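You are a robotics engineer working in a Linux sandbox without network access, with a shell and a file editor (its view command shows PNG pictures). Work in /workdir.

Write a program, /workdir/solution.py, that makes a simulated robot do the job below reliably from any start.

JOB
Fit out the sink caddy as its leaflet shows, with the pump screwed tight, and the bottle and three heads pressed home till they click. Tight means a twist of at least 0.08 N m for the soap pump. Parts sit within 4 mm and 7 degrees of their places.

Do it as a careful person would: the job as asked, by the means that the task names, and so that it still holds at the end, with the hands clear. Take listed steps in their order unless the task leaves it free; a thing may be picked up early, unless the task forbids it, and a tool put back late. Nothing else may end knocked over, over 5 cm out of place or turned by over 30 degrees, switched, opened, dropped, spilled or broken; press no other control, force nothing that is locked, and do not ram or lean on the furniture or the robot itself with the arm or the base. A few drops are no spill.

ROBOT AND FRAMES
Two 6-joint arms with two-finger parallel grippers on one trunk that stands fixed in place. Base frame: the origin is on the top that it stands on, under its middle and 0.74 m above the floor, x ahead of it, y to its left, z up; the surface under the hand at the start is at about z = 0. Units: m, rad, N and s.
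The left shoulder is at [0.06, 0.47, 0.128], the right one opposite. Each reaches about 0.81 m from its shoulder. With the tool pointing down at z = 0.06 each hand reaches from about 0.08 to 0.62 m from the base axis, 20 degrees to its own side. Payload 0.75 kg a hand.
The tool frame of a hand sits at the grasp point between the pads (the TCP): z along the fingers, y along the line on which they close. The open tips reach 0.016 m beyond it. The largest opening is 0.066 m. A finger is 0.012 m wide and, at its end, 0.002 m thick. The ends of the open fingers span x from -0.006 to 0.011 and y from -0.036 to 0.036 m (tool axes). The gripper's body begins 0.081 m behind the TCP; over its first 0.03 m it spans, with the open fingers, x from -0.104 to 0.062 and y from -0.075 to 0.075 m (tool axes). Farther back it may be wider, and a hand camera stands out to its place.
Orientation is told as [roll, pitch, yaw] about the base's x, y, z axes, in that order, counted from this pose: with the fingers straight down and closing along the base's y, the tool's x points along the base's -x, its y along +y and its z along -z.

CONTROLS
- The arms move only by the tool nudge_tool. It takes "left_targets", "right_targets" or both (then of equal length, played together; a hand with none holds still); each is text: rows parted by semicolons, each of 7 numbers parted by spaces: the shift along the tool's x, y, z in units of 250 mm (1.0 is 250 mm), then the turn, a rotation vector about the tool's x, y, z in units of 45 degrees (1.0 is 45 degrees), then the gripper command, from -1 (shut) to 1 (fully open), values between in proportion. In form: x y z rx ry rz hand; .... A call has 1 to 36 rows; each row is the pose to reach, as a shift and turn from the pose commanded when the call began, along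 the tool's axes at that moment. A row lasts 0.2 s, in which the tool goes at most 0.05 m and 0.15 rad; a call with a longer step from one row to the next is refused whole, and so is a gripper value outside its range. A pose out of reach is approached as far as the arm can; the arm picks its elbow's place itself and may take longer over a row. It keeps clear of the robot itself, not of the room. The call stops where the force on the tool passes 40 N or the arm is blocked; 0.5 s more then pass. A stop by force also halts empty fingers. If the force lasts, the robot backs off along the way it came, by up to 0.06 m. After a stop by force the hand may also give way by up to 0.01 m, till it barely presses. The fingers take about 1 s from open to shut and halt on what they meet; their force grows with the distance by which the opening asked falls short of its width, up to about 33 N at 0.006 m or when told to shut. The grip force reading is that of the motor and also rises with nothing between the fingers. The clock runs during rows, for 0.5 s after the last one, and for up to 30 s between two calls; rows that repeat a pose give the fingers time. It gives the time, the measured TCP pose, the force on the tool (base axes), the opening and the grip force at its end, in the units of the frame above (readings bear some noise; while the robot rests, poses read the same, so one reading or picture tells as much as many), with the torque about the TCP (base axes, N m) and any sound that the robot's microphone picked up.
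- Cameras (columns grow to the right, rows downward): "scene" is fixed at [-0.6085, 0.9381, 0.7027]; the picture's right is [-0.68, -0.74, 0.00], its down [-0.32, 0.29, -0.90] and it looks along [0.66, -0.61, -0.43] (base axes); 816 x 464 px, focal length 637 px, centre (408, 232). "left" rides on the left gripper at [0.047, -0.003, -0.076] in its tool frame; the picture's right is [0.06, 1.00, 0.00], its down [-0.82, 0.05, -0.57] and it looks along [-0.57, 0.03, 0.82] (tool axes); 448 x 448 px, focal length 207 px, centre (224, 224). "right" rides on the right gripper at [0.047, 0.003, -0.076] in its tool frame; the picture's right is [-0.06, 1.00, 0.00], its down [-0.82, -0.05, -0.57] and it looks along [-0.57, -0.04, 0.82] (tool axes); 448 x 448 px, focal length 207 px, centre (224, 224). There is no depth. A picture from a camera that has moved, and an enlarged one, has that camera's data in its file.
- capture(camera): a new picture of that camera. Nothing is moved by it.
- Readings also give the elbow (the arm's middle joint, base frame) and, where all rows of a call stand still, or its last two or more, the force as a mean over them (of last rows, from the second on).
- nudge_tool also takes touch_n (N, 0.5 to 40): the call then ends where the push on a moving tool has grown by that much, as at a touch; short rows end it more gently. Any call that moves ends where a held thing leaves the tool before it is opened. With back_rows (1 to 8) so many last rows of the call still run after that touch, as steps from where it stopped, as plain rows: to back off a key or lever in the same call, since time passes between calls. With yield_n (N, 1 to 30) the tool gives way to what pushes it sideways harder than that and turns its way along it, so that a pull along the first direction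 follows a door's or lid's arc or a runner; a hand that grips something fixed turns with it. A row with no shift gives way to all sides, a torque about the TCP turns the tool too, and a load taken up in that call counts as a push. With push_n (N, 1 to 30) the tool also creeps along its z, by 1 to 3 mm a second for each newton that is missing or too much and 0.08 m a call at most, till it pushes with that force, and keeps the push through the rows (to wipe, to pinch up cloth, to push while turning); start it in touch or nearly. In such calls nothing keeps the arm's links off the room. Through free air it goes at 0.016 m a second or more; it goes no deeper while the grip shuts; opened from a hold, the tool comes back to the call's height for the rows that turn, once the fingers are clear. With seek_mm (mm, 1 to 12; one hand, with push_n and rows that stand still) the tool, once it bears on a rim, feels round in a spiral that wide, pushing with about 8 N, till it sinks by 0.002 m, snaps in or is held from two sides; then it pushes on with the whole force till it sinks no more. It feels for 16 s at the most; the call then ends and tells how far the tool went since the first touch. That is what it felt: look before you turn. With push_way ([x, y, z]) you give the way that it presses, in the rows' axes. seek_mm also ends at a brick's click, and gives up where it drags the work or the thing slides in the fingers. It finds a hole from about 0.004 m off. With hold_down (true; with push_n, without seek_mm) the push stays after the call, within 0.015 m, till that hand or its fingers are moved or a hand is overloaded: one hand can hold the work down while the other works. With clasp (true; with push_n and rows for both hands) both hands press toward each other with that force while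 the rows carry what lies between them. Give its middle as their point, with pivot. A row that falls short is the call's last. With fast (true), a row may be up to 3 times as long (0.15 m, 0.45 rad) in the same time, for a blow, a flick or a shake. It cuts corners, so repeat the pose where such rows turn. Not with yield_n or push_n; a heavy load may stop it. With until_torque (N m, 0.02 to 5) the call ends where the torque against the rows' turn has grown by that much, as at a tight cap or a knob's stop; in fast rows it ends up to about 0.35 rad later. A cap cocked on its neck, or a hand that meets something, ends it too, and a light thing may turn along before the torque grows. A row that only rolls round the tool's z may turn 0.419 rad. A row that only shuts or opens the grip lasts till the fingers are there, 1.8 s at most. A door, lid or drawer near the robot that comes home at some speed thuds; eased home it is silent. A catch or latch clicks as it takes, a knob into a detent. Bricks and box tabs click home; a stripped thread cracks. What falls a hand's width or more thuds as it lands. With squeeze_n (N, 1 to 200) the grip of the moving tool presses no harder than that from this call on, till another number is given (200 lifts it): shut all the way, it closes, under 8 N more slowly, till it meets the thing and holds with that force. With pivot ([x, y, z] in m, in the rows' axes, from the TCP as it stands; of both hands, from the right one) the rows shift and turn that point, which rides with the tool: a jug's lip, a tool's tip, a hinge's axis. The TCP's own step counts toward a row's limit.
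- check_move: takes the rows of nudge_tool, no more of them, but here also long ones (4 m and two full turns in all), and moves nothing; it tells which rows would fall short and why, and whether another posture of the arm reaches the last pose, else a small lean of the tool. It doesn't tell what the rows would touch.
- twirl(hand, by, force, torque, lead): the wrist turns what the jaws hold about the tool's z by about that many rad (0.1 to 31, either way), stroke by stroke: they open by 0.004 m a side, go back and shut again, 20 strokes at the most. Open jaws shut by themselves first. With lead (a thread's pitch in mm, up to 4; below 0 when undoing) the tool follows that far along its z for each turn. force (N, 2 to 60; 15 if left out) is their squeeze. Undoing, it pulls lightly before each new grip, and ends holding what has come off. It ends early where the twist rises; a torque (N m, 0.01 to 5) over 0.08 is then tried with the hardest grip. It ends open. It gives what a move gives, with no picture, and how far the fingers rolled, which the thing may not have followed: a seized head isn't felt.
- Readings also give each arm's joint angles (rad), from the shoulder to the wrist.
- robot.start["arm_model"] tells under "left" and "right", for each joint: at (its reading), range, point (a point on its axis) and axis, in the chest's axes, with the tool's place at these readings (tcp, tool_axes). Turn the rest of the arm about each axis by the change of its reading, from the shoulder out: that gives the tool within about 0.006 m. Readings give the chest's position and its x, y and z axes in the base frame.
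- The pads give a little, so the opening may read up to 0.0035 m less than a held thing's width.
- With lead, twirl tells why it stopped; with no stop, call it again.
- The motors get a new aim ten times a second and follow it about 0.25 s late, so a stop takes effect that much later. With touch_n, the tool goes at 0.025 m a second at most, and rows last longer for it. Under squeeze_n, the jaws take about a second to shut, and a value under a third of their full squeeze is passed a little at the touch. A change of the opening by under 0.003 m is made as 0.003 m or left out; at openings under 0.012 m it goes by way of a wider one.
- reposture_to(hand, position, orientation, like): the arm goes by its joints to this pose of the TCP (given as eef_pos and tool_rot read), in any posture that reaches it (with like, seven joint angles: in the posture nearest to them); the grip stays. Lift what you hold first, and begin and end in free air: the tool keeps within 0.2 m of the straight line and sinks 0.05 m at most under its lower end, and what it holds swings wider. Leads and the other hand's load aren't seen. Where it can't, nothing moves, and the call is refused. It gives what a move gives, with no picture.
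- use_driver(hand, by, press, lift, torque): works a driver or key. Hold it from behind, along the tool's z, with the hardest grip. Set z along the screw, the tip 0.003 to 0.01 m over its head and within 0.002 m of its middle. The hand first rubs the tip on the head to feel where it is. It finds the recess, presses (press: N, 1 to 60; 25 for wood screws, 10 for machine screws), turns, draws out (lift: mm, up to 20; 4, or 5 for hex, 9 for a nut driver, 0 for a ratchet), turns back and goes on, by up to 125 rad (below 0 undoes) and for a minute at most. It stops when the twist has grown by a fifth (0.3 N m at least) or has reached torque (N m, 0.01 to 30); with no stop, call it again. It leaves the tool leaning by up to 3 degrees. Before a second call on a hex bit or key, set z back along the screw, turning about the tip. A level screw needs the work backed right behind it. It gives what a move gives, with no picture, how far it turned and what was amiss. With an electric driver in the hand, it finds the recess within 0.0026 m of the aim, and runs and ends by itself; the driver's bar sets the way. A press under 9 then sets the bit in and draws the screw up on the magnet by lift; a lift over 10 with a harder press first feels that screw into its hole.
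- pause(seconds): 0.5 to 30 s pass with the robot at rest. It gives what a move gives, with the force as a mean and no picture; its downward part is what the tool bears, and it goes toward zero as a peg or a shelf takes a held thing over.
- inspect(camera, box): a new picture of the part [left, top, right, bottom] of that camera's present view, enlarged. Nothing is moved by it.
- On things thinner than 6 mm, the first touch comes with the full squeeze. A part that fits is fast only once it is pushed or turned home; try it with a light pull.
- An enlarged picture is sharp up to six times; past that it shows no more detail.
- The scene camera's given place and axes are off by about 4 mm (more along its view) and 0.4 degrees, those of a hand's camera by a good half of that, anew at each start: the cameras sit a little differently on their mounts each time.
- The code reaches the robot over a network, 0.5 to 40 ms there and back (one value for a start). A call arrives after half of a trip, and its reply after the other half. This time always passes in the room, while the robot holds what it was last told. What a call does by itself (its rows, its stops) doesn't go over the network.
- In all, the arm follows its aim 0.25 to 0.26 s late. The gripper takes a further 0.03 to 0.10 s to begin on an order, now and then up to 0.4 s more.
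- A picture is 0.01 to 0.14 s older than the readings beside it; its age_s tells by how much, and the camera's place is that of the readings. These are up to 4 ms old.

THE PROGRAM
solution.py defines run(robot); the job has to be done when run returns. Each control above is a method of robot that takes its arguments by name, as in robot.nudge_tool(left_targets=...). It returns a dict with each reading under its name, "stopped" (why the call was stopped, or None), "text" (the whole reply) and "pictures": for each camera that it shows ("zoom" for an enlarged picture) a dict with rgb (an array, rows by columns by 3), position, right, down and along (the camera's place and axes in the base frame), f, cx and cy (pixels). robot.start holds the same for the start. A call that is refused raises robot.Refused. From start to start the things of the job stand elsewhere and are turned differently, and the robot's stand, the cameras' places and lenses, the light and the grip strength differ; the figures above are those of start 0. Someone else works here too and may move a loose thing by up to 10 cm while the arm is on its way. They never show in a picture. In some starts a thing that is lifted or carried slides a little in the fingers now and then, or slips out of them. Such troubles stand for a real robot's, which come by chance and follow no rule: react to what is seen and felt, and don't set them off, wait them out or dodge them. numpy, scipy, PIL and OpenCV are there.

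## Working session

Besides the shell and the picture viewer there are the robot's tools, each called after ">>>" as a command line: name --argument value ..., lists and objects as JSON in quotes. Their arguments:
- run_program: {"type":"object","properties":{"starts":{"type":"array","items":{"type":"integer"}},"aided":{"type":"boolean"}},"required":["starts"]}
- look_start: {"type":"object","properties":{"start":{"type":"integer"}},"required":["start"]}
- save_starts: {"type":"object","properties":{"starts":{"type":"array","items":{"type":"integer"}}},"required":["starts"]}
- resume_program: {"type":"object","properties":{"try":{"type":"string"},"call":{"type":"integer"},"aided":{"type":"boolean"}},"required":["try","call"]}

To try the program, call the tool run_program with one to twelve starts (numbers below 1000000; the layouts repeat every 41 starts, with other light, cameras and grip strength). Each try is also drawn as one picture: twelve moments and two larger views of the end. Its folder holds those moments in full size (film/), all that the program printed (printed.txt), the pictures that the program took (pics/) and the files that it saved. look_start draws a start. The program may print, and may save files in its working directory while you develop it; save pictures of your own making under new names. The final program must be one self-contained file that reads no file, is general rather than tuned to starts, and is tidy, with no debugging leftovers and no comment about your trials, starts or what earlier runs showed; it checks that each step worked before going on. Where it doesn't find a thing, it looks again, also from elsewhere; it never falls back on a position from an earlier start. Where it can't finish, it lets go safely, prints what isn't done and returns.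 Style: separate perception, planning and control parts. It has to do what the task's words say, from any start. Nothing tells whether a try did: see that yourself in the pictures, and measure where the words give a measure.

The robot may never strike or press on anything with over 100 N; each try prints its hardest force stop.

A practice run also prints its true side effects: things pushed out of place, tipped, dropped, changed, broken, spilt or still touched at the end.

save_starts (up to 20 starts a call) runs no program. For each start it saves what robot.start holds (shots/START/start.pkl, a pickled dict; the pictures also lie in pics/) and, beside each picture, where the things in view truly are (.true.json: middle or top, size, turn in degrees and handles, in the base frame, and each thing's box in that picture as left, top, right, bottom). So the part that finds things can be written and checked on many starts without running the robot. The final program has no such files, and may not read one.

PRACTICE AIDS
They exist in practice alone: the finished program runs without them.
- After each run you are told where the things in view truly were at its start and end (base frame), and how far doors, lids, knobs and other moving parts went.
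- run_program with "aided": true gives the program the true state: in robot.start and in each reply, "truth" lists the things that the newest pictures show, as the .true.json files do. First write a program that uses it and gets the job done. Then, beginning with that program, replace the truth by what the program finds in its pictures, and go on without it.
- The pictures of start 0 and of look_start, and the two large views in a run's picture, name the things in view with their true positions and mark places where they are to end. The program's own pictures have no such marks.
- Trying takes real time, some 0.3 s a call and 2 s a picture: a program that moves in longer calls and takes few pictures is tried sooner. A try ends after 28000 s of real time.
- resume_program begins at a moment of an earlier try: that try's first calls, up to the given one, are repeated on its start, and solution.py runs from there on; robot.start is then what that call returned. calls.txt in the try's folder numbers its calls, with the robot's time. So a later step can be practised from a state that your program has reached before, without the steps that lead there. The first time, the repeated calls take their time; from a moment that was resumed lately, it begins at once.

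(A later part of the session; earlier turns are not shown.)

```bash
cd /workdir; cat dev/src/20_kinematics.py dev/src/30_vision.py dev/src/35_calibration.py
```

```text
class Kinematics:
    """One arm's geometry: a waist, two links in an upright plane and a three-axis wrist.
    base, offsets and mount hold what calibration finds; they start out as the robot tells."""

    def __init__(self, side, start):
        model = start["arm_model"][side]
        points, angles = np.array(model["point"]), model["at"]
        self.sign = np.sign(model["axis"][0][2])
        self.limits = np.delete(model["range"], 2, axis=0).T
        self.shoulder = points[1] + start["chest position"]
        upper = points[3] - points[1]
        self.upper, self.fore = length(upper), length(points[5] - points[3])
        self.hand = length(np.array(model["tcp"]) - points[5])
        self.crook = np.arctan2(length(upper[:2]), upper[2]) - angles[1]
        self.told_base = pose(None, self.shoulder)
        self.told_mount = inverse(read_pose(start, side)) @ camera_pose(start["pictures"][side])
        self.set_errors(np.zeros(18))

    def set_errors(self, errors):
        self.errors = errors
        self.base, self.offsets = nudged(self.told_base, errors[:6]), errors[6:12]
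        self.mount = nudged(self.told_mount, errors[12:])

    def chain(self, base, q):
        q, s = np.moveaxis(np.asarray(q), -1, 0), self.sign
        upper = base @ spin(2, s * q[0]) @ spin(1, q[1] + self.crook)
        fore = upper @ shift(z=self.upper) @ spin(1, q[2] - self.crook)
        wrist = fore @ shift(z=self.fore) @ spin(2, s * q[3]) @ spin(1, q[4])
        return upper, fore, wrist, wrist @ spin(2, s * q[5]) @ shift(z=self.hand)

    def links(self, q):
        """True frames of upper arm, forearm, wrist and tool at these joint readings."""
        return self.chain(self.base, q + self.offsets)

    def tool(self, q):
        return self.links(q)[3]

    def told_tool(self, q):
        """The tool's pose as the robot itself reckons it."""
        return self.chain(self.told_base, q)[3]

    def axes(self, q):
        """The six joints' directions and a point on each."""
        upper, fore, wrist, tool = self.links(q)
        waist = self.sign * self.base[:3, 2] + np.zeros_like(tool[..., :3, 2])
        ways = [waist, upper[..., :3, 1], upper[..., :3, 1], self.sign * fore[..., :3, 2], wrist[..., :3, 1],
                self.sign * tool[..., :3, 2]]
        return np.stack(ways, -2), np.stack([T[..., :3, 3] for T in (upper, upper, fore, fore, wrist, wrist)], -2)

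    def jacobian(self, q, point=None):
        ways, origins = self.axes(q)
        point = self.tool(q)[:3, 3] if point is None else point
        return np.vstack([np.cross(ways, point - origins).T, ways.T])

    def droop(self, q):
        """How far each joint sags off its command, and how far friction lets it lag either way."""
        upper, fore, _, tool = self.links(q)
        ways, origins = self.axes(q)
        masses = ((0.8, apply(upper, 0.2 * UP), 2), (0.75, apply(fore, 0.17 * UP), 3),
                  (0.9, apply(tool, [-0.012, 0, -0.12]), 6))
        torque = sum(np.sum(ways * np.cross(point[..., None, :] - origins, -9.81 * mass * UP), -1)
                     * (np.arange(6) < borne) for mass, point, borne in masses)
        return (torque * [0, 2.5, 2.2, 13, 5, 0] * 1e-3,
                (np.abs(torque) * [0, 1.3, 1.8, 0, 0, 0] + [2.2, 3.0, 0.6, 3.5, 3.5, 3.0]) * 1e-3)

    def solve(self, T):
        """Joint readings that truly bring the tool to T (a pose or a stack), and how much room
        (rad) is left to the nearest limit or singular posture; negative if out of reach."""
        T = inverse(self.base) @ T
        wrist = T[..., :3, 3] - self.hand * T[..., :3, 2]
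        heading = np.arctan2(wrist[..., 1], wrist[..., 0])
        cosine = (length(wrist) ** 2 - self.upper ** 2 - self.fore ** 2) / (2 * self.upper * self.fore)
        bend = np.arccos(np.clip(cosine, -1, 1))
        out = length(wrist[..., :2])
        lean = np.arctan2(out, wrist[..., 2]) \
            - np.arctan2(self.fore * np.sin(bend), self.upper + self.fore * np.cos(bend))
        M = spin(1, -lean - bend) @ spin(2, -heading) @ T
        s = self.sign
        q = np.stack([s * heading, lean - self.crook, bend + self.crook,
                      s * np.arctan2(M[..., 1, 2], M[..., 0, 2]), np.arccos(np.clip(M[..., 2, 2], -1, 1)),
                      s * np.arctan2(M[..., 2, 1], -M[..., 2, 0])], -1) - self.offsets
        room = np.minimum(q - self.limits[0], self.limits[1] - q).min(-1)
        awkward = np.minimum.reduce([bend - 0.2, q[..., 4] - 0.25, 2.3 - np.abs(q[..., 3]),
                                     2.0 - np.abs(heading), 5 * (out - 0.12), lean + 0.45])
        return q, np.minimum(room, awkward)

    def reach(self, poses, near=None):
        """Joint readings for a stack of poses that are to be passed in turn, starting from near."""
        q, room = self.solve(poses)
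        if room.min() < -0.03 or np.abs(np.diff(q, axis=0, prepend=q[:1] if near is None else near[None])).max() > 0.6:
            raise Trouble("a pose is out of the arm's reach")
        return q

    def joints(self, reading, side):
        """The joint readings, refined with the finer reading of the tool's pose."""
        q = np.delete(reading[side + "_joint angles"], 2)
        miss = twist_between(self.told_tool(q), read_pose(reading, side))
        weights = np.array([1e4, 1e4, 1e4, 2e3, 2e3, 2e3])
        J = self.jacobian(q) * weights[:, None]
        return q + np.linalg.solve(J.T @ J + np.eye(6) * 3e5, J.T @ (miss * weights))


def read_pose(reading, side):
    roll, pitch, yaw = reading[side + "_tool_rot"]
    return shift(*reading[side + "_eef_pos"]) @ spin(2, yaw) @ spin(1, pitch) @ spin(0, roll) @ DOWNWARD


def camera_pose(picture):
    u, _, v = np.linalg.svd(np.c_[picture["right"], picture["down"], picture["along"]])
    return pose(u @ v, picture["position"])


def finger_poses(tool, gap):
    """Frames of both fingers; the second is the mirror image of the first."""
    return tool @ shift(y=gap / 2), tool @ np.diag([1.0, -1, 1, 1]) @ shift(y=gap / 2)


UPPER_ARM = Shape([corners(*[(x, y, z) for x, z in ((-30, 0), (30, 0), (-85, 320), (25, 335)) for y in (-35, 35)])])
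FOREARM = Shape([box((-28, 28), (-35, 35), (-30, 325))])
FOOT = Shape([loft((-128, 110), (-118, 110)), loft((-118, 72), (-70, 72)), loft((-70, 55), (30, 55)),
              box((-200, -40), (-120, 120), (-128, -50))])
POLE = Shape([loft((0, 56), (30, 56), (95, 45)), corners(*[(x + dx, y, z) for x, z in ((0, 90), (-190, 650))
                                                 for dx in (-25, 25) for y in (-25, 25)])])


def arm_solids(kinematics, q, gap):
    """What one arm hides from the cameras."""
    upper, fore, _, tool = kinematics.links(q)
    groups = [FINGER.solids.placed(T, 0.7 * MM) for T in finger_poses(tool, gap)]
    groups += [shape.solids.placed(T, 2 * MM) for shape, T in
               ((PALM, tool), (UPPER_ARM, upper), (FOREARM, fore), (FOOT, kinematics.base))]
    return Solids.joined(groups)


# ======================================================================================
# Perception: pictures, edges and the fitting of shapes
# ======================================================================================

@dataclass(eq=False)
class Station:
    """A camera standing still, with the state of the robot at that time."""
    camera: str
    joints: dict
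    gaps: dict
    pose: np.ndarray = None
    robot: Solids = None


class View:
    """One picture, plain or enlarged, from a station."""

    def __init__(self, station, picture):
        self.station = station
        self.rgb = np.ascontiguousarray(picture["rgb"][..., :3])
        self.focal = picture["f"]
        self.centre = np.array([picture["cx"], picture["cy"]]) - 0.5
        self.size = np.array(self.rgb.shape[1::-1])

    @property
    def eye(self):
        return self.station.pose[:3, 3]

    def project(self, points, camera=None):
        """Pixel places and depths of points in the base frame."""
        camera = self.station.pose if camera is None else camera
        local = (points - camera[:3, 3]) @ camera[:3, :3]
        depth = np.maximum(local[..., 2], 1e-4)
        return self.centre + self.focal * local[..., :2] / depth[..., None], depth

    def rays(self, pixels):
        local = np.c_[(pixels - self.centre) / self.focal, np.ones(len(pixels))]
        return local @ self.station.pose[:3, :3].T

    def holds(self, pixels, border=3):
        return np.all((pixels >= border) & (pixels <= self.size - 1 - border), axis=-1)

    def shows(self, points, blockers=()):
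        """Which points are in the picture and hidden neither by the robot nor by the blockers."""
        seen = self.holds(self.project(points)[0])
        for solids in (self.station.robot, *blockers):
            seen[seen] = ~solids.hide(points[seen], self.eye)
        return seen

    def pixel_size(self, point):
        return self.project(point)[1] / self.focal

    def contrast(self, blur):
        """Brightness and two colour differences, smoothed."""
        mix = np.array([[0.3, 0.45, 0.25], [0.9, -0.9, 0], [-0.35, -0.35, 0.7]], np.float32)
        return cv2.GaussianBlur(cv2.transform(self.rgb.astype(np.float32), mix), (0, 0), blur)


def lookup(image, pixels, border=cv2.BORDER_CONSTANT):
    """The image's values at pixel places of any array shape."""
    places = pixels.astype(np.float32).reshape(-1, pixels.shape[-2], 2)
    values = [cv2.remap(image, places[i:i + 30000], None, cv2.INTER_LINEAR, borderMode=border)
              for i in range(0, len(places), 30000)]
    return np.concatenate(values).reshape(pixels.shape[:-1] + image.shape[2:])


def edges_near(view, pixels, normals, reach):
    """Up to three edges across each pixel within reach (px): their offsets and merits."""
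    step = np.maximum(0.5, reach / 14)
    typical = float(np.median(step))
    stride = max(1.0, typical)
    across = np.arange(-16, 17) * step[:, None]
    sideways = normals[:, None, ::-1] * [-1, 1] * (np.arange(-2, 3) * stride)[:, None]
    places = pixels[:, None, None] + sideways[:, :, None] + (across[..., None] * normals[:, None])[:, None]
    patch = lookup(view.contrast(max(0.7, 0.7 * typical)), places, cv2.BORDER_REPLICATE)
    profile = patch.mean(1)
    slope = length(profile[:, 2:] - profile[:, :-2]) / (2 * step[:, None])
    skew = length(patch[:, 3:].mean(1) - patch[:, :2].mean(1))[:, 1:-1] / (3 * stride)
    before, here, after = slope[:, :-2], slope[:, 1:-1], slope[:, 2:]
    strength = np.where((here > before) & (here >= after), (here - 1.5 * skew[:, 1:-1]) * stride, 0)
    best = np.argsort(-strength, 1)[:, :3]
    before, here, after, strength = (np.take_along_axis(a, best, 1) for a in (before, here, after, strength))
    peak = 0.5 * (before - after) / np.minimum(before - 2 * here + after, -1e-6)
    strength = np.maximum(strength - 0.8, 0)
    merit = strength / (0.5 * strength + 0.5 * strength[:, :1] + 2.0)
    return (best - 14 + np.clip(peak, -0.5, 0.5)) * step[:, None], merit


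def certainty(shift_doubt, turn_doubt, axes=np.eye(3)):
    """The information matrix of a pose with these standard deviations along and about axes."""
    frame = np.kron(np.eye(2), axes)
    doubts = np.r_[np.ones(3) * shift_doubt, np.ones(3) * turn_doubt]
    return frame @ np.diag(doubts ** -2.0) @ frame.T


def on_table(shift_doubt, turn_doubt):
    return certainty((shift_doubt, shift_doubt, 0.02 * MM), (1e-4, 1e-4, turn_doubt))


@dataclass(eq=False)
class Guess:
    """A shape's pose while it is being fitted. prior tells how sure the first pose is, for
    shifts of the pivot (own frame) and turns about it. Fitting fills in the rest."""
    shape: Shape
    pose: np.ndarray
    prior: np.ndarray
    pivot: np.ndarray = None
    support: float = 0.0
    seen: float = 0.0
    doubt: np.ndarray = None

    def __post_init__(self):
        self.pivot = self.shape.centre if self.pivot is None else np.asarray(self.pivot, float)
        self.first = self.frame  #DEV

    @property
    def frame(self):
        return self.pose @ shift(*self.pivot)

    def spread(self, point):
        """The largest standard deviation of a point (own frame) in any direction."""
        lever = np.c_[np.eye(3), np.cross(np.eye(3), self.pose[:3, :3] @ (point - self.pivot)).T]
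        return np.sqrt(np.linalg.eigvalsh(lever @ self.doubt @ lever.T)[-1])


class Match:
    """The edges of one guess in one view, each with the picture's edges near it."""

    def __init__(self, guess, view, blockers, reach):
        self.guess, self.view = guess, view
        self.spacing = max(2 * MM, 3 * view.pixel_size(guess.frame[:3, 3]), guess.shape.radius / 45)
        points, ways = guess.shape.outline(guess.pose, view.eye, self.spacing)
        seen = view.shows(apply(guess.pose, points), blockers)
        self.points, ways = points[seen], ways[seen]
        if len(self.points):
            self.pixels, depth = view.project(apply(guess.pose, self.points))
            ahead = view.project(apply(guess.pose, self.points + 1e-4 * ways))[0]
            self.normals = unit(ahead - self.pixels)[:, ::-1] * [-1, 1]
            self.scale = depth / view.focal
            self.offsets, self.merits = edges_near(view, self.pixels, self.normals, reach / self.scale)

    def pull(self, width):
        """Per sample: the miss (m), how well it is matched, its standard deviation, the point
        and the direction in which moving the point changes the miss."""
        camera = self.view.station.pose
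        points = apply(self.guess.pose, self.points)
        pixels = self.view.project(points)[0]
        misses = (self.offsets - np.sum((pixels - self.pixels) * self.normals, 1)[:, None]) \
            * self.scale[:, None]
        noise = np.hypot(0.45 * self.scale, 0.25 * MM)
        weights = self.merits * np.exp(-0.5 * (misses / np.maximum(width, 1.2 * noise)[:, None]) ** 2)
        total = weights.sum(1)
        depthwise = -np.sum(self.normals * (pixels - self.view.centre), 1) / self.view.focal
        return (np.sum(weights * misses, 1) / (total + 1e-9), total / (total + 0.12),
                np.maximum(noise, width), points, np.c_[self.normals, depthwise] @ camera[:3, :3].T)


def fit(guesses, views, reaches, blockers=(), loose=None):
    """Moves the guesses, and the stations in loose (station: prior), till the edges agree.
    Each of the reaches is one round with edges sought that far. Returns, per loose station,
    the information that the pictures gave about it."""
    loose = loose or {}
    slots = {item: slice(6 * i, 6 * i + 6) for i, item in enumerate([*guesses, *loose])}
    priors = {**{g: g.prior for g in guesses}, **loose}
    frame = lambda item: item.pose if item in loose else item.frame
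    origins = {item: frame(item) for item in slots}
    for reach in reaches:
        solids = {g: g.shape.solids.placed(g.pose, 0.7 * MM) for g in guesses}
        matches = [Match(g, view, [*blockers, *(solids[o] for o in guesses if o is not g)], reach)
                   for g in guesses for view in views]
        matches = [m for m in matches if len(m.points)]
        for width in reach * np.array([0.5, 0.4, 0.3, 0.25, 0.2]):
            evidence, push = np.zeros((6 * len(slots),) * 2), np.zeros(6 * len(slots))
            for match in matches:
                miss, matched, noise, points, ways = match.pull(width)
                J = np.zeros((len(miss), len(push)))
                for item, sign in ((match.guess, 1), (match.view.station, -1)):
                    if item in slots:
                        J[:, slots[item]] = sign * np.c_[ways, np.cross(points - frame(item)[:3, 3], ways)]
                weighted = J.T * (0.3 * matched / noise ** 2)
                evidence += weighted @ J
                push += weighted @ miss
            total = evidence.copy()
            for item, slot in slots.items():
                total[slot, slot] += priors[item]
                push[slot] -= priors[item] @ twist_between(origins[item], frame(item))
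            step = np.linalg.solve(total, push)
            for item, slot in slots.items():
                moved = nudged(frame(item), step[slot])
                item.pose = moved if item in loose else moved @ shift(*-item.pivot)
    doubt = np.linalg.inv(total)
    for g in guesses:
        marks = [(m.pull(0.5 * MM)[1], m.spacing) for m in matches if m.guess is g]
        g.seen = sum(len(a) * spacing for a, spacing in marks)
        g.support = sum(np.sum(a > 0.5) * spacing for a, spacing in marks) / max(g.seen, 1e-9)
        g.doubt = doubt[slots[g], slots[g]]
    return {station: evidence[slots[station], slots[station]] for station in loose}


# ======================================================================================
# Perception: finding the caddy and calibrating the arms on it
# ======================================================================================

FIXED = certainty(1e-6, 1e-6)


def grain_of(image, blur):
    """Direction of the edges as (cos, sin) of its double angle, spread over blur pixels."""
    gx, gy = (cv2.Sobel(image, -1, *d, scale=1 / 8) for d in ((1, 0), (0, 1)))
    xx, yy, xy = (cv2.transform(a * b, np.ones((1, 3))) for a, b in ((gx, gx), (gy, gy), (gx, gy)))
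    power = xx + yy
    scale = 1 / (0.3 * power + 0.7 * cv2.dilate(power, np.ones((3, 3))) + 3)
    return cv2.GaussianBlur(np.dstack([(yy - xx) * scale, -2 * xy * scale]), (0, 0), blur) * min(max(blur, 1), 3)


def match_caddy(view, centre, span, yaws):
    """The best fit of the caddy's top in a plan view made from the picture: merit and pose."""
    cell, half = 3 * MM, 54
    x, y = (centre[i] + cell * np.arange(-int(span[i] / cell) - half, int(span[i] / cell) + half + 1) for i in (0, 1))
    pixels, depth = view.project(np.stack(np.broadcast_arrays(x, y[:, None], RIM), -1))
    plan = lookup(view.contrast(0.7), pixels, cv2.BORDER_REPLICATE)
    grain = grain_of(plan, 1.6) * (view.holds(pixels) & (depth > 0.05))[..., None].astype(np.float32)
    points, ways = CADDY.outline(np.eye(4), UP, cell)
    points, ways = points[points[:, 2] > RIM / 2], ways[points[:, 2] > RIM / 2]
    weights = np.where(np.abs(points[:, 1]) < 40 * MM, 1.0, 0.5)
    best = (0.0, None)
    for yaw in yaws:
        columns, rows = np.round(apply(spin(2, yaw), points)[:, :2] / cell + half).astype(int).T
        angle = 2 * (np.arctan2(ways[:, 1], ways[:, 0]) + yaw)
        template = np.zeros((2 * half + 1, 2 * half + 1, 2), np.float32)
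        np.add.at(template, (rows, columns), np.c_[np.cos(angle), np.sin(angle)] * weights[:, None] / weights.sum())
        _, merit, _, (i, j) = cv2.minMaxLoc(cv2.matchTemplate(np.clip(grain, -0.5, 0.5), template, cv2.TM_CCORR))
        if merit > best[0]:
            best = (merit, shift(x[i + half], y[j + half]) @ spin(2, yaw))
    return best


@dataclass
class Sighting:
    """Where a hand camera stood in the caddy's frame at these joint readings. weight turns a
    miss (in the camera's axes) into standard deviations."""
    side: str
    q: np.ndarray
    camera: np.ndarray
    weight: np.ndarray


def sight_caddy(views, caddy, reaches):
    """Fits the camera of these views to the caddy; None if the edges do not agree."""
    station = views[0].station
    told = station.pose
    guess = Guess(CADDY, caddy, FIXED)
    slack = (reaches[0] / (12 * MM)) ** 1.6
    information = fit([guess], views, reaches, loose={station: certainty(20 * MM * slack, 4 * DEG * slack)})[station]
    camera, station.pose = station.pose, told
    if guess.support < 0.62 or guess.seen < 0.7:
        return None
    axes = np.kron(np.eye(2), camera[:3, :3])
    doubt = np.linalg.inv(axes.T @ information @ axes + np.eye(6)) + np.linalg.inv(certainty(0.25 * MM, 0.05 * DEG))
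    return Sighting(station.camera, station.joints[station.camera], inverse(caddy) @ camera,
                    np.linalg.inv(np.linalg.cholesky(doubt)))


def find_caddy(overviews):
    """The caddy's pose according to the overview that shows it best, or None."""
    matches = [(*match_caddy(views[0], (0.3, 0), (0.24, 0.38), np.arange(72) * 5 * DEG), views) for views in overviews]
    for merit, caddy, views in sorted(matches, key=lambda match: -match[0])[:5]:
        sighting = sight_caddy(views, caddy, np.array([12, 8, 5, 3, 2]) * MM) if merit > 0.1 else None
        if sighting:
            return caddy
    return None


def locate_on_caddy(views, caddy, trusted):
    """A sighting from these views; the caddy is searched for unless the camera's pose is trusted."""
    sighting = sight_caddy(views, caddy, np.array([6, 4, 2.5, 1.5]) * MM) if trusted else None
    if sighting is None:
        yaws = np.arctan2(caddy[1, 0], caddy[0, 0]) + np.arange(-4, 5) * 2.5 * DEG
        merit, near = match_caddy(views[0], caddy[:2, 3], (0.08, 0.08), yaws)
        if merit > 0.1:
            sighting = sight_caddy(views, near, np.array([12, 8, 5, 3, 2, 1.5]) * MM)
    return sighting


def calibrate(arms, sightings, caddy):
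    """Sets the errors of both arms so that they explain the sightings. Returns the caddy's pose
    and each sighting's miss in standard deviations."""
    expected = np.tile([5 * MM] * 3 + [0.01] * 3 + [0.03] * 6 + [2 * MM] * 3 + [0.005] * 3, 2)
    told = {side: [s for s in sightings if s.side == side] for side in SIDES}

    def misses(values):
        found = []
        placed = nudged(caddy, np.array([values[36], values[37], 0, 0, 0, values[38]]))
        for side, errors in zip(SIDES, values[:36].reshape(2, 18)):
            arms[side].set_errors(errors)
            if told[side]:
                cameras = arms[side].tool(np.array([s.q for s in told[side]])) @ arms[side].mount
                gaps = inverse(cameras) @ placed @ np.array([s.camera for s in told[side]])
                twists = np.c_[gaps[:, :3, 3], gaps[:, 2, 1], gaps[:, 0, 2], gaps[:, 1, 0]]
                found += [s.weight @ twist for s, twist in zip(told[side], twists)]
        return placed, np.array(found)

    def cost(values):
        found = misses(values)[1]
        return np.r_[(found / (1 + np.sum(found ** 2, 1, keepdims=True) / 40) ** 0.4).ravel(), values[:36] / expected]

    start = np.r_[arms["left"].errors, arms["right"].errors, 0, 0, 0]
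    placed, found = misses(least_squares(cost, start, x_scale=0.01, max_nfev=25).x)
    return placed, length(found)
```

```bash
cd /workdir; cat dev/src/40_detection.py dev/src/50_space.py
```

```text
# ======================================================================================
# Perception: finding things by their colours and silhouettes
# ======================================================================================

# Each paint is a line in the space of log(R/G), log(B/G) and log(G), counted from the table's colour.
PAINTS = {"table": ((0, 0, -0.5), (0, 0, 0.4)), "white": ((0.12, 0.1, -0.45), (0.12, 0.1, 0.7)),
          "black": ((0.08, 0.07, -2.5), (0.08, 0.07, -0.85)), "tan": ((0.27, -0.13, -1), (0.24, -0.08, 0.1)),
          "yellow": ((0.2, -0.35, 0.1), (0.38, -1.3, -0.3)), "orange": ((0.48, -0.4, -0.3), (0.7, -1.3, -0.4)),
          "red": ((0.5, 0.08, -0.4), (1.4, 0.08, -1.1)), "pink": ((0.48, 0.28, -0.4), (1.5, 0.92, -1.3)),
          "blue": ((0, 0.38, -0.55), (-0.25, 0.7, -1.1)), "sky": ((0.02, 0.2, 0.1), (-0.3, 0.4, -0.8))}
TABLE, EXPLAINED = 0, len(PAINTS)


def paint_map(view):
    """For each 2 x 2 pixels of the picture the number of the nearest paint."""
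    small = cv2.resize(view.rgb.astype(np.float32), None, fx=0.5, fy=0.5, interpolation=cv2.INTER_AREA)
    red, green, blue = np.moveaxis(np.log(cv2.GaussianBlur(small, (0, 0), 0.5) + 8), -1, 0)
    colour = np.dstack([red - green, blue - green, green])
    table = (2 * green - red - blue > 0.15) & (np.abs(red - blue) < 0.3) & (green > 4)
    colour -= np.median(colour[table], 0) if table.mean() > 0.04 else np.float32([-0.16, -0.08, 4.95])
    scale = np.float32([1, 1, 0.15])
    gaps = []
    for first, last in np.float32(list(PAINTS.values())) * scale:
        offset, run = colour * scale - first, last - first
        gaps.append(length(offset - np.clip(offset @ run / (run @ run), 0, 1)[..., None] * run))
    return np.argmin(gaps, 0).astype(np.uint8)


@lru_cache(None)
def painted_skin(shape, paints):
    """Points on a shape, their normals, and what each paint seen there says for it (-1 to 1)."""
    points, normals = shape.skin(shape.radius / (7 if len(shape.pieces) < 3 else 13))
    merits = np.full((len(shape.pieces), len(PAINTS) + 1), -0.5)
    merits[:, TABLE], merits[:, EXPLAINED] = -1, 0
    for merit, names in zip(merits, itertools.cycle(paints)):
        for rank, name in enumerate(names.split()):
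            merit[list(PAINTS).index(name)] = 0.5 if rank else 1
    return points - 1.5 * MM * normals, normals, merits[shape.solids.distance(points).argmin(1)]


class Scan:
    """The paints in some views. What is explained (the robot, things found) is struck out."""

    def __init__(self, views):
        self.paints = {view: paint_map(view) for view in views}
        self.ground = {}
        for view, paints in self.paints.items():
            rows, columns = np.indices(np.array(paints.shape) // 2).reshape(2, -1)
            rays = view.rays(4 * np.c_[columns, rows] + 1.5)
            self.ground[view] = view.eye + rays * view.eye[2] / np.maximum(-rays[:, 2:], 0.02)
            self.strike_out(view, view.station.robot.hide(self.ground[view], view.eye))

    def strike_out(self, view, covered):
        covered = cv2.dilate(covered.reshape(len(self.paints[view]) // 2, -1).astype(np.uint8), np.ones((2, 2)))
        self.paints[view][np.kron(covered, np.ones((2, 2), np.uint8)) > 0] = EXPLAINED

    def explain(self, shape, T, grow=3 * MM):
        solids = shape.solids.placed(T, grow)
        for view in self.facing(apply(T, shape.centre), shape.radius + grow):
            self.strike_out(view, solids.hide(self.ground[view], view.eye))

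    def confine(self, edges):
        """Strikes out all that lies beyond the table."""
        for view, ground in self.ground.items():
            self.strike_out(view, ~on_the_table(ground, edges))

    def facing(self, point, radius):
        return [view for view in self.paints if view.holds(view.project(point)[0], -radius / view.pixel_size(point))
                and (point - view.eye) @ view.station.pose[:3, 2] > -radius]

    def at(self, view, pixels, image=None, outside=EXPLAINED):
        image = self.paints[view] if image is None else image
        cells = (np.clip(pixels, 0, view.size - 1) / 2).astype(int)
        return np.where(view.holds(pixels, 0), image[cells[..., 1], cells[..., 0]], outside)

    def table_edges(self):
        """The y of the table's right and left edge."""
        x, y = np.arange(0.17, 0.45, 0.01), np.arange(-0.85, 0.85, 0.005)
        points = np.stack(np.broadcast_arrays(x[:, None], y, 0.0), -1)
        paints = np.concatenate([self.at(view, view.project(points)[0]) for view in self.paints])
        table = np.sum(paints == TABLE, 0) > 0.4 * np.sum(paints != EXPLAINED, 0) + 3
        table = np.convolve(table, np.ones(5), "same") > 2.5
        return min(y[table].min(initial=0), NARROWEST[0]), max(y[table].max(initial=0), NARROWEST[1])

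    def score(self, thing, poses):
        """How much of the pictures speaks for the thing at each of the poses, and how much speaks at all."""
        points, normals, merits = painted_skin(thing.shape, thing.paints)
        placed = apply(poses, points)
        normals = normals @ np.swapaxes(poses[:, :3, :3], 1, 2)
        total, weight = np.zeros((2, len(poses)))
        for view in self.facing(placed[0].mean(0), thing.shape.radius):
            paints = self.at(view, view.project(placed)[0])
            sight = view.eye - placed
            share = np.maximum(np.sum(sight * normals, -1), 0) / np.maximum(length(sight), 0.05) ** 3
            total += np.sum(share * merits[np.arange(len(points)), paints], 1)
            weight += np.sum(share * np.where(paints == EXPLAINED, 0.1 * view.holds(view.project(placed)[0]), 1), 1)
        return total, weight + 1e-9

    def likeness(self, thing, T):
        return np.divide(*self.score(thing, T[None]))[0]

    def seeds(self, thing, piece, height, edges):
        """Places on the table where most views show the main paint of a piece at this height."""
        x, y = np.arange(-0.06, 0.72, 5 * MM), np.arange(*edges, 5 * MM)
        points = np.stack(np.broadcast_arrays(x[:, None], y, height), -1)
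        paint = list(PAINTS).index(thing.paints[piece % len(thing.paints)].split()[0])
        paints = np.array([self.at(view, view.project(points)[0]) for view in self.paints])
        votes = np.float32(np.sum(paints == paint, 0) / (np.sum(paints != EXPLAINED, 0) + 1.0))
        size = thing.shape.solids.radii[piece] / (5 * MM)
        votes = cv2.GaussianBlur(votes, (0, 0), 0.3 * size)
        peaks = np.argwhere((votes == cv2.dilate(votes, np.ones((9, 9)))) & (votes > max(0.05, 0.45 * votes.max())))
        return [points[i, j] for i, j in sorted(peaks, key=lambda peak: -votes[tuple(peak)])[:3]]

    def climb(self, thing, heart, poses):
        """Moves each of the poses to where it scores best; returns the best few with their scores."""
        step = thing.shape.radius / 4
        for keep in (99, 16, 10, 6, 6, 6, 6):
            moves = [shift(*step * way) for way in np.array([(0, 0), (1, 0), (-1, 0), (0, 1), (0, -1)])]
            tries = np.array(moves)[:, None] @ poses
            if keep <= 10:
                turn = [0, 0, 0, 0, 0, 1.2 * step / thing.shape.radius]
                turned = [[nudged(T @ shift(*heart), way * np.array(turn)) @ shift(*-heart) for T in poses] for way in (1, -1)]
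                tries = np.concatenate([tries, turned])
            scores = self.score(thing, tries.reshape(-1, 4, 4))[0].reshape(len(tries), -1)
            order = np.argsort(-scores.max(0))[:keep]
            poses, scores = tries[scores.argmax(0)[order], order], scores.max(0)[order]
            step *= 0.7
        return poses, scores

    def search(self, thing, edges, blockers):
        """The thing's pose on the table as a fitted guess, or None."""
        shape, found = thing.shape, []
        piece = int(np.argmax([np.ptp(cloud, axis=0).prod() for cloud in shape.clouds]))
        heart = shape.solids.centres[piece]
        for rest in thing.kind.rests:
            centred = shift(*-apply(rest, heart)[:2]) @ rest
            turned = spin(2, np.arange(0, 360 / thing.kind.repeats(rest), 15) * DEG) @ centred
            for seed in self.seeds(thing, piece, apply(rest, heart)[2], edges):
                poses, scores = self.climb(thing, heart, shift(*seed[:2]) @ turned)
                found.append((scores[0], poses[0]))
        best, merit = None, 0.0
        for score, T in sorted(found, key=lambda entry: -entry[0])[:3]:
            if score > 0.4 * max(entry[0] for entry in found):
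                guess = refit(thing, T, self.facing(apply(T, shape.centre), 0), blockers, 0.15 * shape.radius, True)
                likeness = self.likeness(thing, guess.pose)
                guess.likeness = likeness  #DEV
                if likeness > 0.25 and guess.support > 0.4 and likeness + guess.support > merit:
                    best, merit = guess, likeness + guess.support
        return best


def on_the_table(points, edges):
    x, y = points[..., 0], points[..., 1]
    return (x > -0.055) & (x < 0.76) & (y > edges[0] + 8 * MM) & (y < edges[1] - 8 * MM)


def refit(thing, T, views, blockers, reach, either_way=False):
    """Fits a thing that rests on the table within reach of T; either_way also tries it end for end."""
    shape, starts = thing.shape, [T]
    if either_way and thing.kind.repeats(T) == 1:
        middle = apply(T, shape.centre)
        starts.append(shift(*middle) @ spin(2, np.pi) @ shift(*-middle) @ T)
    guesses = [Guess(shape, start, on_table(reach, reach / shape.radius)) for start in starts]
    for guess in guesses:
        fit([guess], views, narrowing(reach), blockers)
    return max(guesses, key=lambda guess: guess.support + 0.03 * (guess is guesses[0]))


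def narrowing(reach):
    return np.geomspace(max(reach, 2.5 * MM), 1.5 * MM, 3 + (reach > 5 * MM))


# ======================================================================================
# Planning: free space, paths and viewpoints
# ======================================================================================

PARKED = np.array([0.0, -0.35, 1.6, 0.0, 1.85, 0.0])
JOINT_COST = np.array([1.2, 1.2, 1.0, 0.6, 0.6, 0.5])
HAND_BALLS = np.array([[0, 0, -5, 42], [0, 0, -45, 62], [0, 50, -82, 38], [0, -50, -82, 38],
                       [40, 0, -83, 30], [-60, 0, -118, 42], [-98, 0, -118, 40], [-8, 0, -120, 45],
                       [-8, 0, -165, 45], [0, 0, -200, 45]]) * MM


@lru_cache(None)
def skin_of(shape, spacing):
    return shape.skin(spacing)[0]


@lru_cache(None)
def hand_points(gap, spacing):
    finger = skin_of(FINGER, spacing)
    return np.vstack([apply(T, finger) for T in finger_poses(np.eye(4), gap)])


def arm_balls(arm, q):
    """Centres and radii of balls around the upper arm (4), the forearm (4) and the hand."""
    upper, fore, _, tool = arm.links(q)
    along = np.outer([0.0, 0.09, 0.18, 0.27], UP)
    centres = np.concatenate([apply(upper, along), apply(fore, along), apply(tool, HAND_BALLS[:, :3])], -2)
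    return centres, np.r_[[0.07] * 4, [0.055] * 4, HAND_BALLS[:, 3]]


def ball_gaps(first, second):
    (a, a_radii), (b, b_radii) = first, second
    return length(a[..., :, None, :] - b[..., None, :, :]) - a_radii[:, None] - b_radii


class Terrain:
    """A height map of the table with everything on it."""
    CELL, CORNER, SIZE = 2 * MM, np.array([-0.4, -0.9]), np.array([650, 900])

    def __init__(self, placed, edges, unexplored=False):
        x, y = np.meshgrid(*(self.CORNER[i] + self.CELL * np.arange(self.SIZE[i]) for i in (0, 1)),
                           indexing="ij", sparse=True)
        self.heights = np.where((x > 0.78) | (y < edges[0] - 0.025), 0.9, 0.22 * (y > edges[1] + 0.02)).astype(np.float32)
        if unexplored:
            self.heights = np.maximum(self.heights, np.clip(2 * (x - 0.33), 0.14, 0.28)).astype(np.float32)
        for shape, T in placed:
            for cloud, planes in zip(shape.clouds, shape.solids.placed(T, MM).pieces()):
                self.draw(apply(T, cloud), planes)
        self.grown = {}

    def cells(self, points):
        return np.clip(((points[..., :2] - self.CORNER) / self.CELL + 0.5).astype(int), 0, self.SIZE - 1)

    def draw(self, cloud, planes):
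        low, high = self.cells(cloud.min(0) - 2 * MM), self.cells(cloud.max(0) + 2 * MM) + 1
        x, y = (self.CORNER[i] + self.CELL * np.arange(low[i], high[i]) for i in (0, 1))
        top = np.full((len(x), len(y)), np.inf)
        bottom = -top
        for a, b, c, d in planes:
            level = -(a * x[:, None] + b * y + d) / (c if abs(c) > 1e-6 else 1e-6)
            if c > -1e-6:
                top = np.minimum(top, level)
            else:
                bottom = np.maximum(bottom, level)
        patch = self.heights[low[0]:high[0], low[1]:high[1]]
        patch[...] = np.maximum(patch, np.where(top > bottom, top - MM, 0))

    def height(self, points, margin):
        """The greatest height within margin of each point."""
        size = 2 * int(margin / self.CELL + 0.25) + 1
        if size not in self.grown:
            self.grown[size] = cv2.dilate(self.heights, cv2.getStructuringElement(cv2.MORPH_ELLIPSE, (size, size)))
        cells = self.cells(points)
        return self.grown[size][cells[..., 0], cells[..., 1]]

    def clears(self, poses, points, margin):
        """For each of the poses, whether the points that it carries keep the margin."""
        free = np.ones(len(poses), bool)
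        for some in np.array_split(np.arange(len(poses)), len(poses) * len(points) // 100000 + 1):
            placed = apply(poses[some], points)
            free[some] = np.all(placed[..., 2] > self.height(placed, margin) + margin, axis=-1)
        return free


class Space:
    """The room in which one arm may move, with its fingers this far apart and perhaps a load
    (its shape and its pose in the tool frame). other holds the balls around the other arm."""

    def __init__(self, arm, terrain, other=None, gap=OPEN, load=None):
        self.arm, self.terrain, self.other, self.gap, self.load = arm, terrain, other, round(gap, 3), load

    def with_gap(self, gap):
        return Space(self.arm, self.terrain, self.other, gap, self.load)

    def allows(self, q, margin):
        spacing = 6 * MM if margin < 6 * MM else 14 * MM
        upper, fore, _, tool = self.arm.links(q)
        checks = [(tool, hand_points(self.gap, spacing), margin),
                  (tool, skin_of(PALM, 14 * MM), max(margin, 6 * MM)),
                  (fore, skin_of(FOREARM, 30 * MM), max(margin, 14 * MM)),
                  (upper, UPPER_ARM.points[4:], 6 * MM)]
        if self.load:
            checks.append((tool, apply(self.load[1], skin_of(self.load[0], spacing)), margin))
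        centres, radii = arm_balls(self.arm, q)
        free = ball_gaps((centres[:, :4], radii[:4]), (centres[:, 8:], radii[8:])).min((1, 2)) > 0.01
        if self.other is not None:
            free &= ball_gaps((centres, radii), self.other).min((1, 2)) > 0.02
        for poses, points, keep in checks:
            free[free] = self.terrain.clears(poses[free], points, keep)
        return free

    def passable(self, waypoints, margin):
        """Whether the way is free; the margin may be narrower close to its two ends."""
        q = densely(waypoints, 0.025)
        tips = self.arm.tool(q)[:, :3, 3]
        near = np.minimum(*(np.maximum(length(tips - tips[i]), 0.3 * length(q - q[i])) for i in (0, -1))) < 0.04
        return all(self.allows(some, keep).all() for some, keep in (
            (q[~near][::5], margin), (q[~near], margin), (q[near], min(margin, 4 * MM))))

    def path(self, start, goal):
        """Waypoints from start to goal: straight if possible, else lifted, else by a detour."""
        escape = lifted(start, 0.02 * np.arange(20)[:, None])
        clear = np.argmax(self.allows(escape, 4 * MM))
        start, lifts = escape[clear], [0.0, 0.08, 0.18, 0.32, 0.5]
        ways = [[start, lifted(start, a), lifted(goal, b), goal] for a in lifts for b in lifts]
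        chance = np.random.default_rng(0)
        for _ in range(150):
            a, b, share = chance.uniform(0.05, 0.5), chance.uniform(0.05, 0.5), chance.uniform(0, 1, 6)
            middle = start + (goal - start) * share
            middle[1:3] += (PARKED[1:3] - middle[1:3]) * chance.uniform(0.2, 1.1)
            ways.append([start, lifted(start, a), middle, lifted(goal, b), goal])
        ways.sort(key=lambda way: travel(np.diff(way, axis=0)).sum())
        for margin, way in itertools.product((16 * MM, 9 * MM, 5 * MM), ways):
            if self.passable(way, margin):
                return densely([*escape[:clear], *way], 0.02)
        raise Trouble("there is no free way for the arm")


def lifted(q, by):
    return q - by * np.array([0, 1, 0, 0, 0, 0])


def travel(change):
    return length(change * JOINT_COST)


def densely(waypoints, step):
    waypoints = np.array(waypoints)
    along = np.r_[0, np.cumsum(travel(np.diff(waypoints, axis=0)) + 1e-9)]
    at = np.union1d(np.linspace(0, along[-1], int(along[-1] / step) + 2), along)
    return np.stack([np.interp(at, along, column) for column in waypoints.T], -1)


def viewpoints(space, point, distances, tilts, margin=20 * MM):
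    """Postures that show the point in the part of the hand camera's picture that the fingers
    leave free, with their camera poses. tilts are angles of sight from the vertical."""
    quarter = np.arange(12) * 30 * DEG
    heading, tilt, roll, distance = np.array([
        (h, t, r, d) for t in tilts for h in (quarter if t else [0.0]) for r in quarter for d in distances]).T
    sight = spin(2, heading) @ spin(1, tilt) @ spin(2, roll) @ DOWNWARD
    tools = sight @ spin(1, 8 * DEG)
    tools[:, :3, 3] = point - sight[:, :3, 2] * distance[:, None] - tools[:, :3, :3] @ space.arm.mount[:3, 3]
    q, room = space.arm.solve(tools)
    q, tools = q[room > 0.1], tools[room > 0.1]
    free = space.allows(q, margin)
    return q[free], tools[free] @ space.arm.mount


def best_view(space, q_now, points, blockers, beside=None):
    """A posture that shows the points from the side, past the blockers. beside is the place of
    another camera whose line of sight should be crossed."""
    centre = points.mean(0)
    q, cameras = viewpoints(space, centre, (0.2, 0.27, 0.35, 0.45, 0.56), np.array([25, 45, 60, 72]) * DEG)
    if not len(q):
        raise Trouble("there is no place to look from")
    eyes, which = np.unique(cameras[:, :3, 3].round(4), axis=0, return_inverse=True)
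    sight = unit(eyes - centre)
    merit = 3 * np.array([1 - blockers.hide(points, eye).mean() for eye in eyes]) \
        - 1.5 * length(eyes - centre) - np.abs(sight[:, 2] - 0.55)
    if beside is not None:
        merit += length(np.cross(sight, unit(beside - centre)))
    return q[np.argmax(merit[which] - 0.12 * travel(q - q_now))]
```

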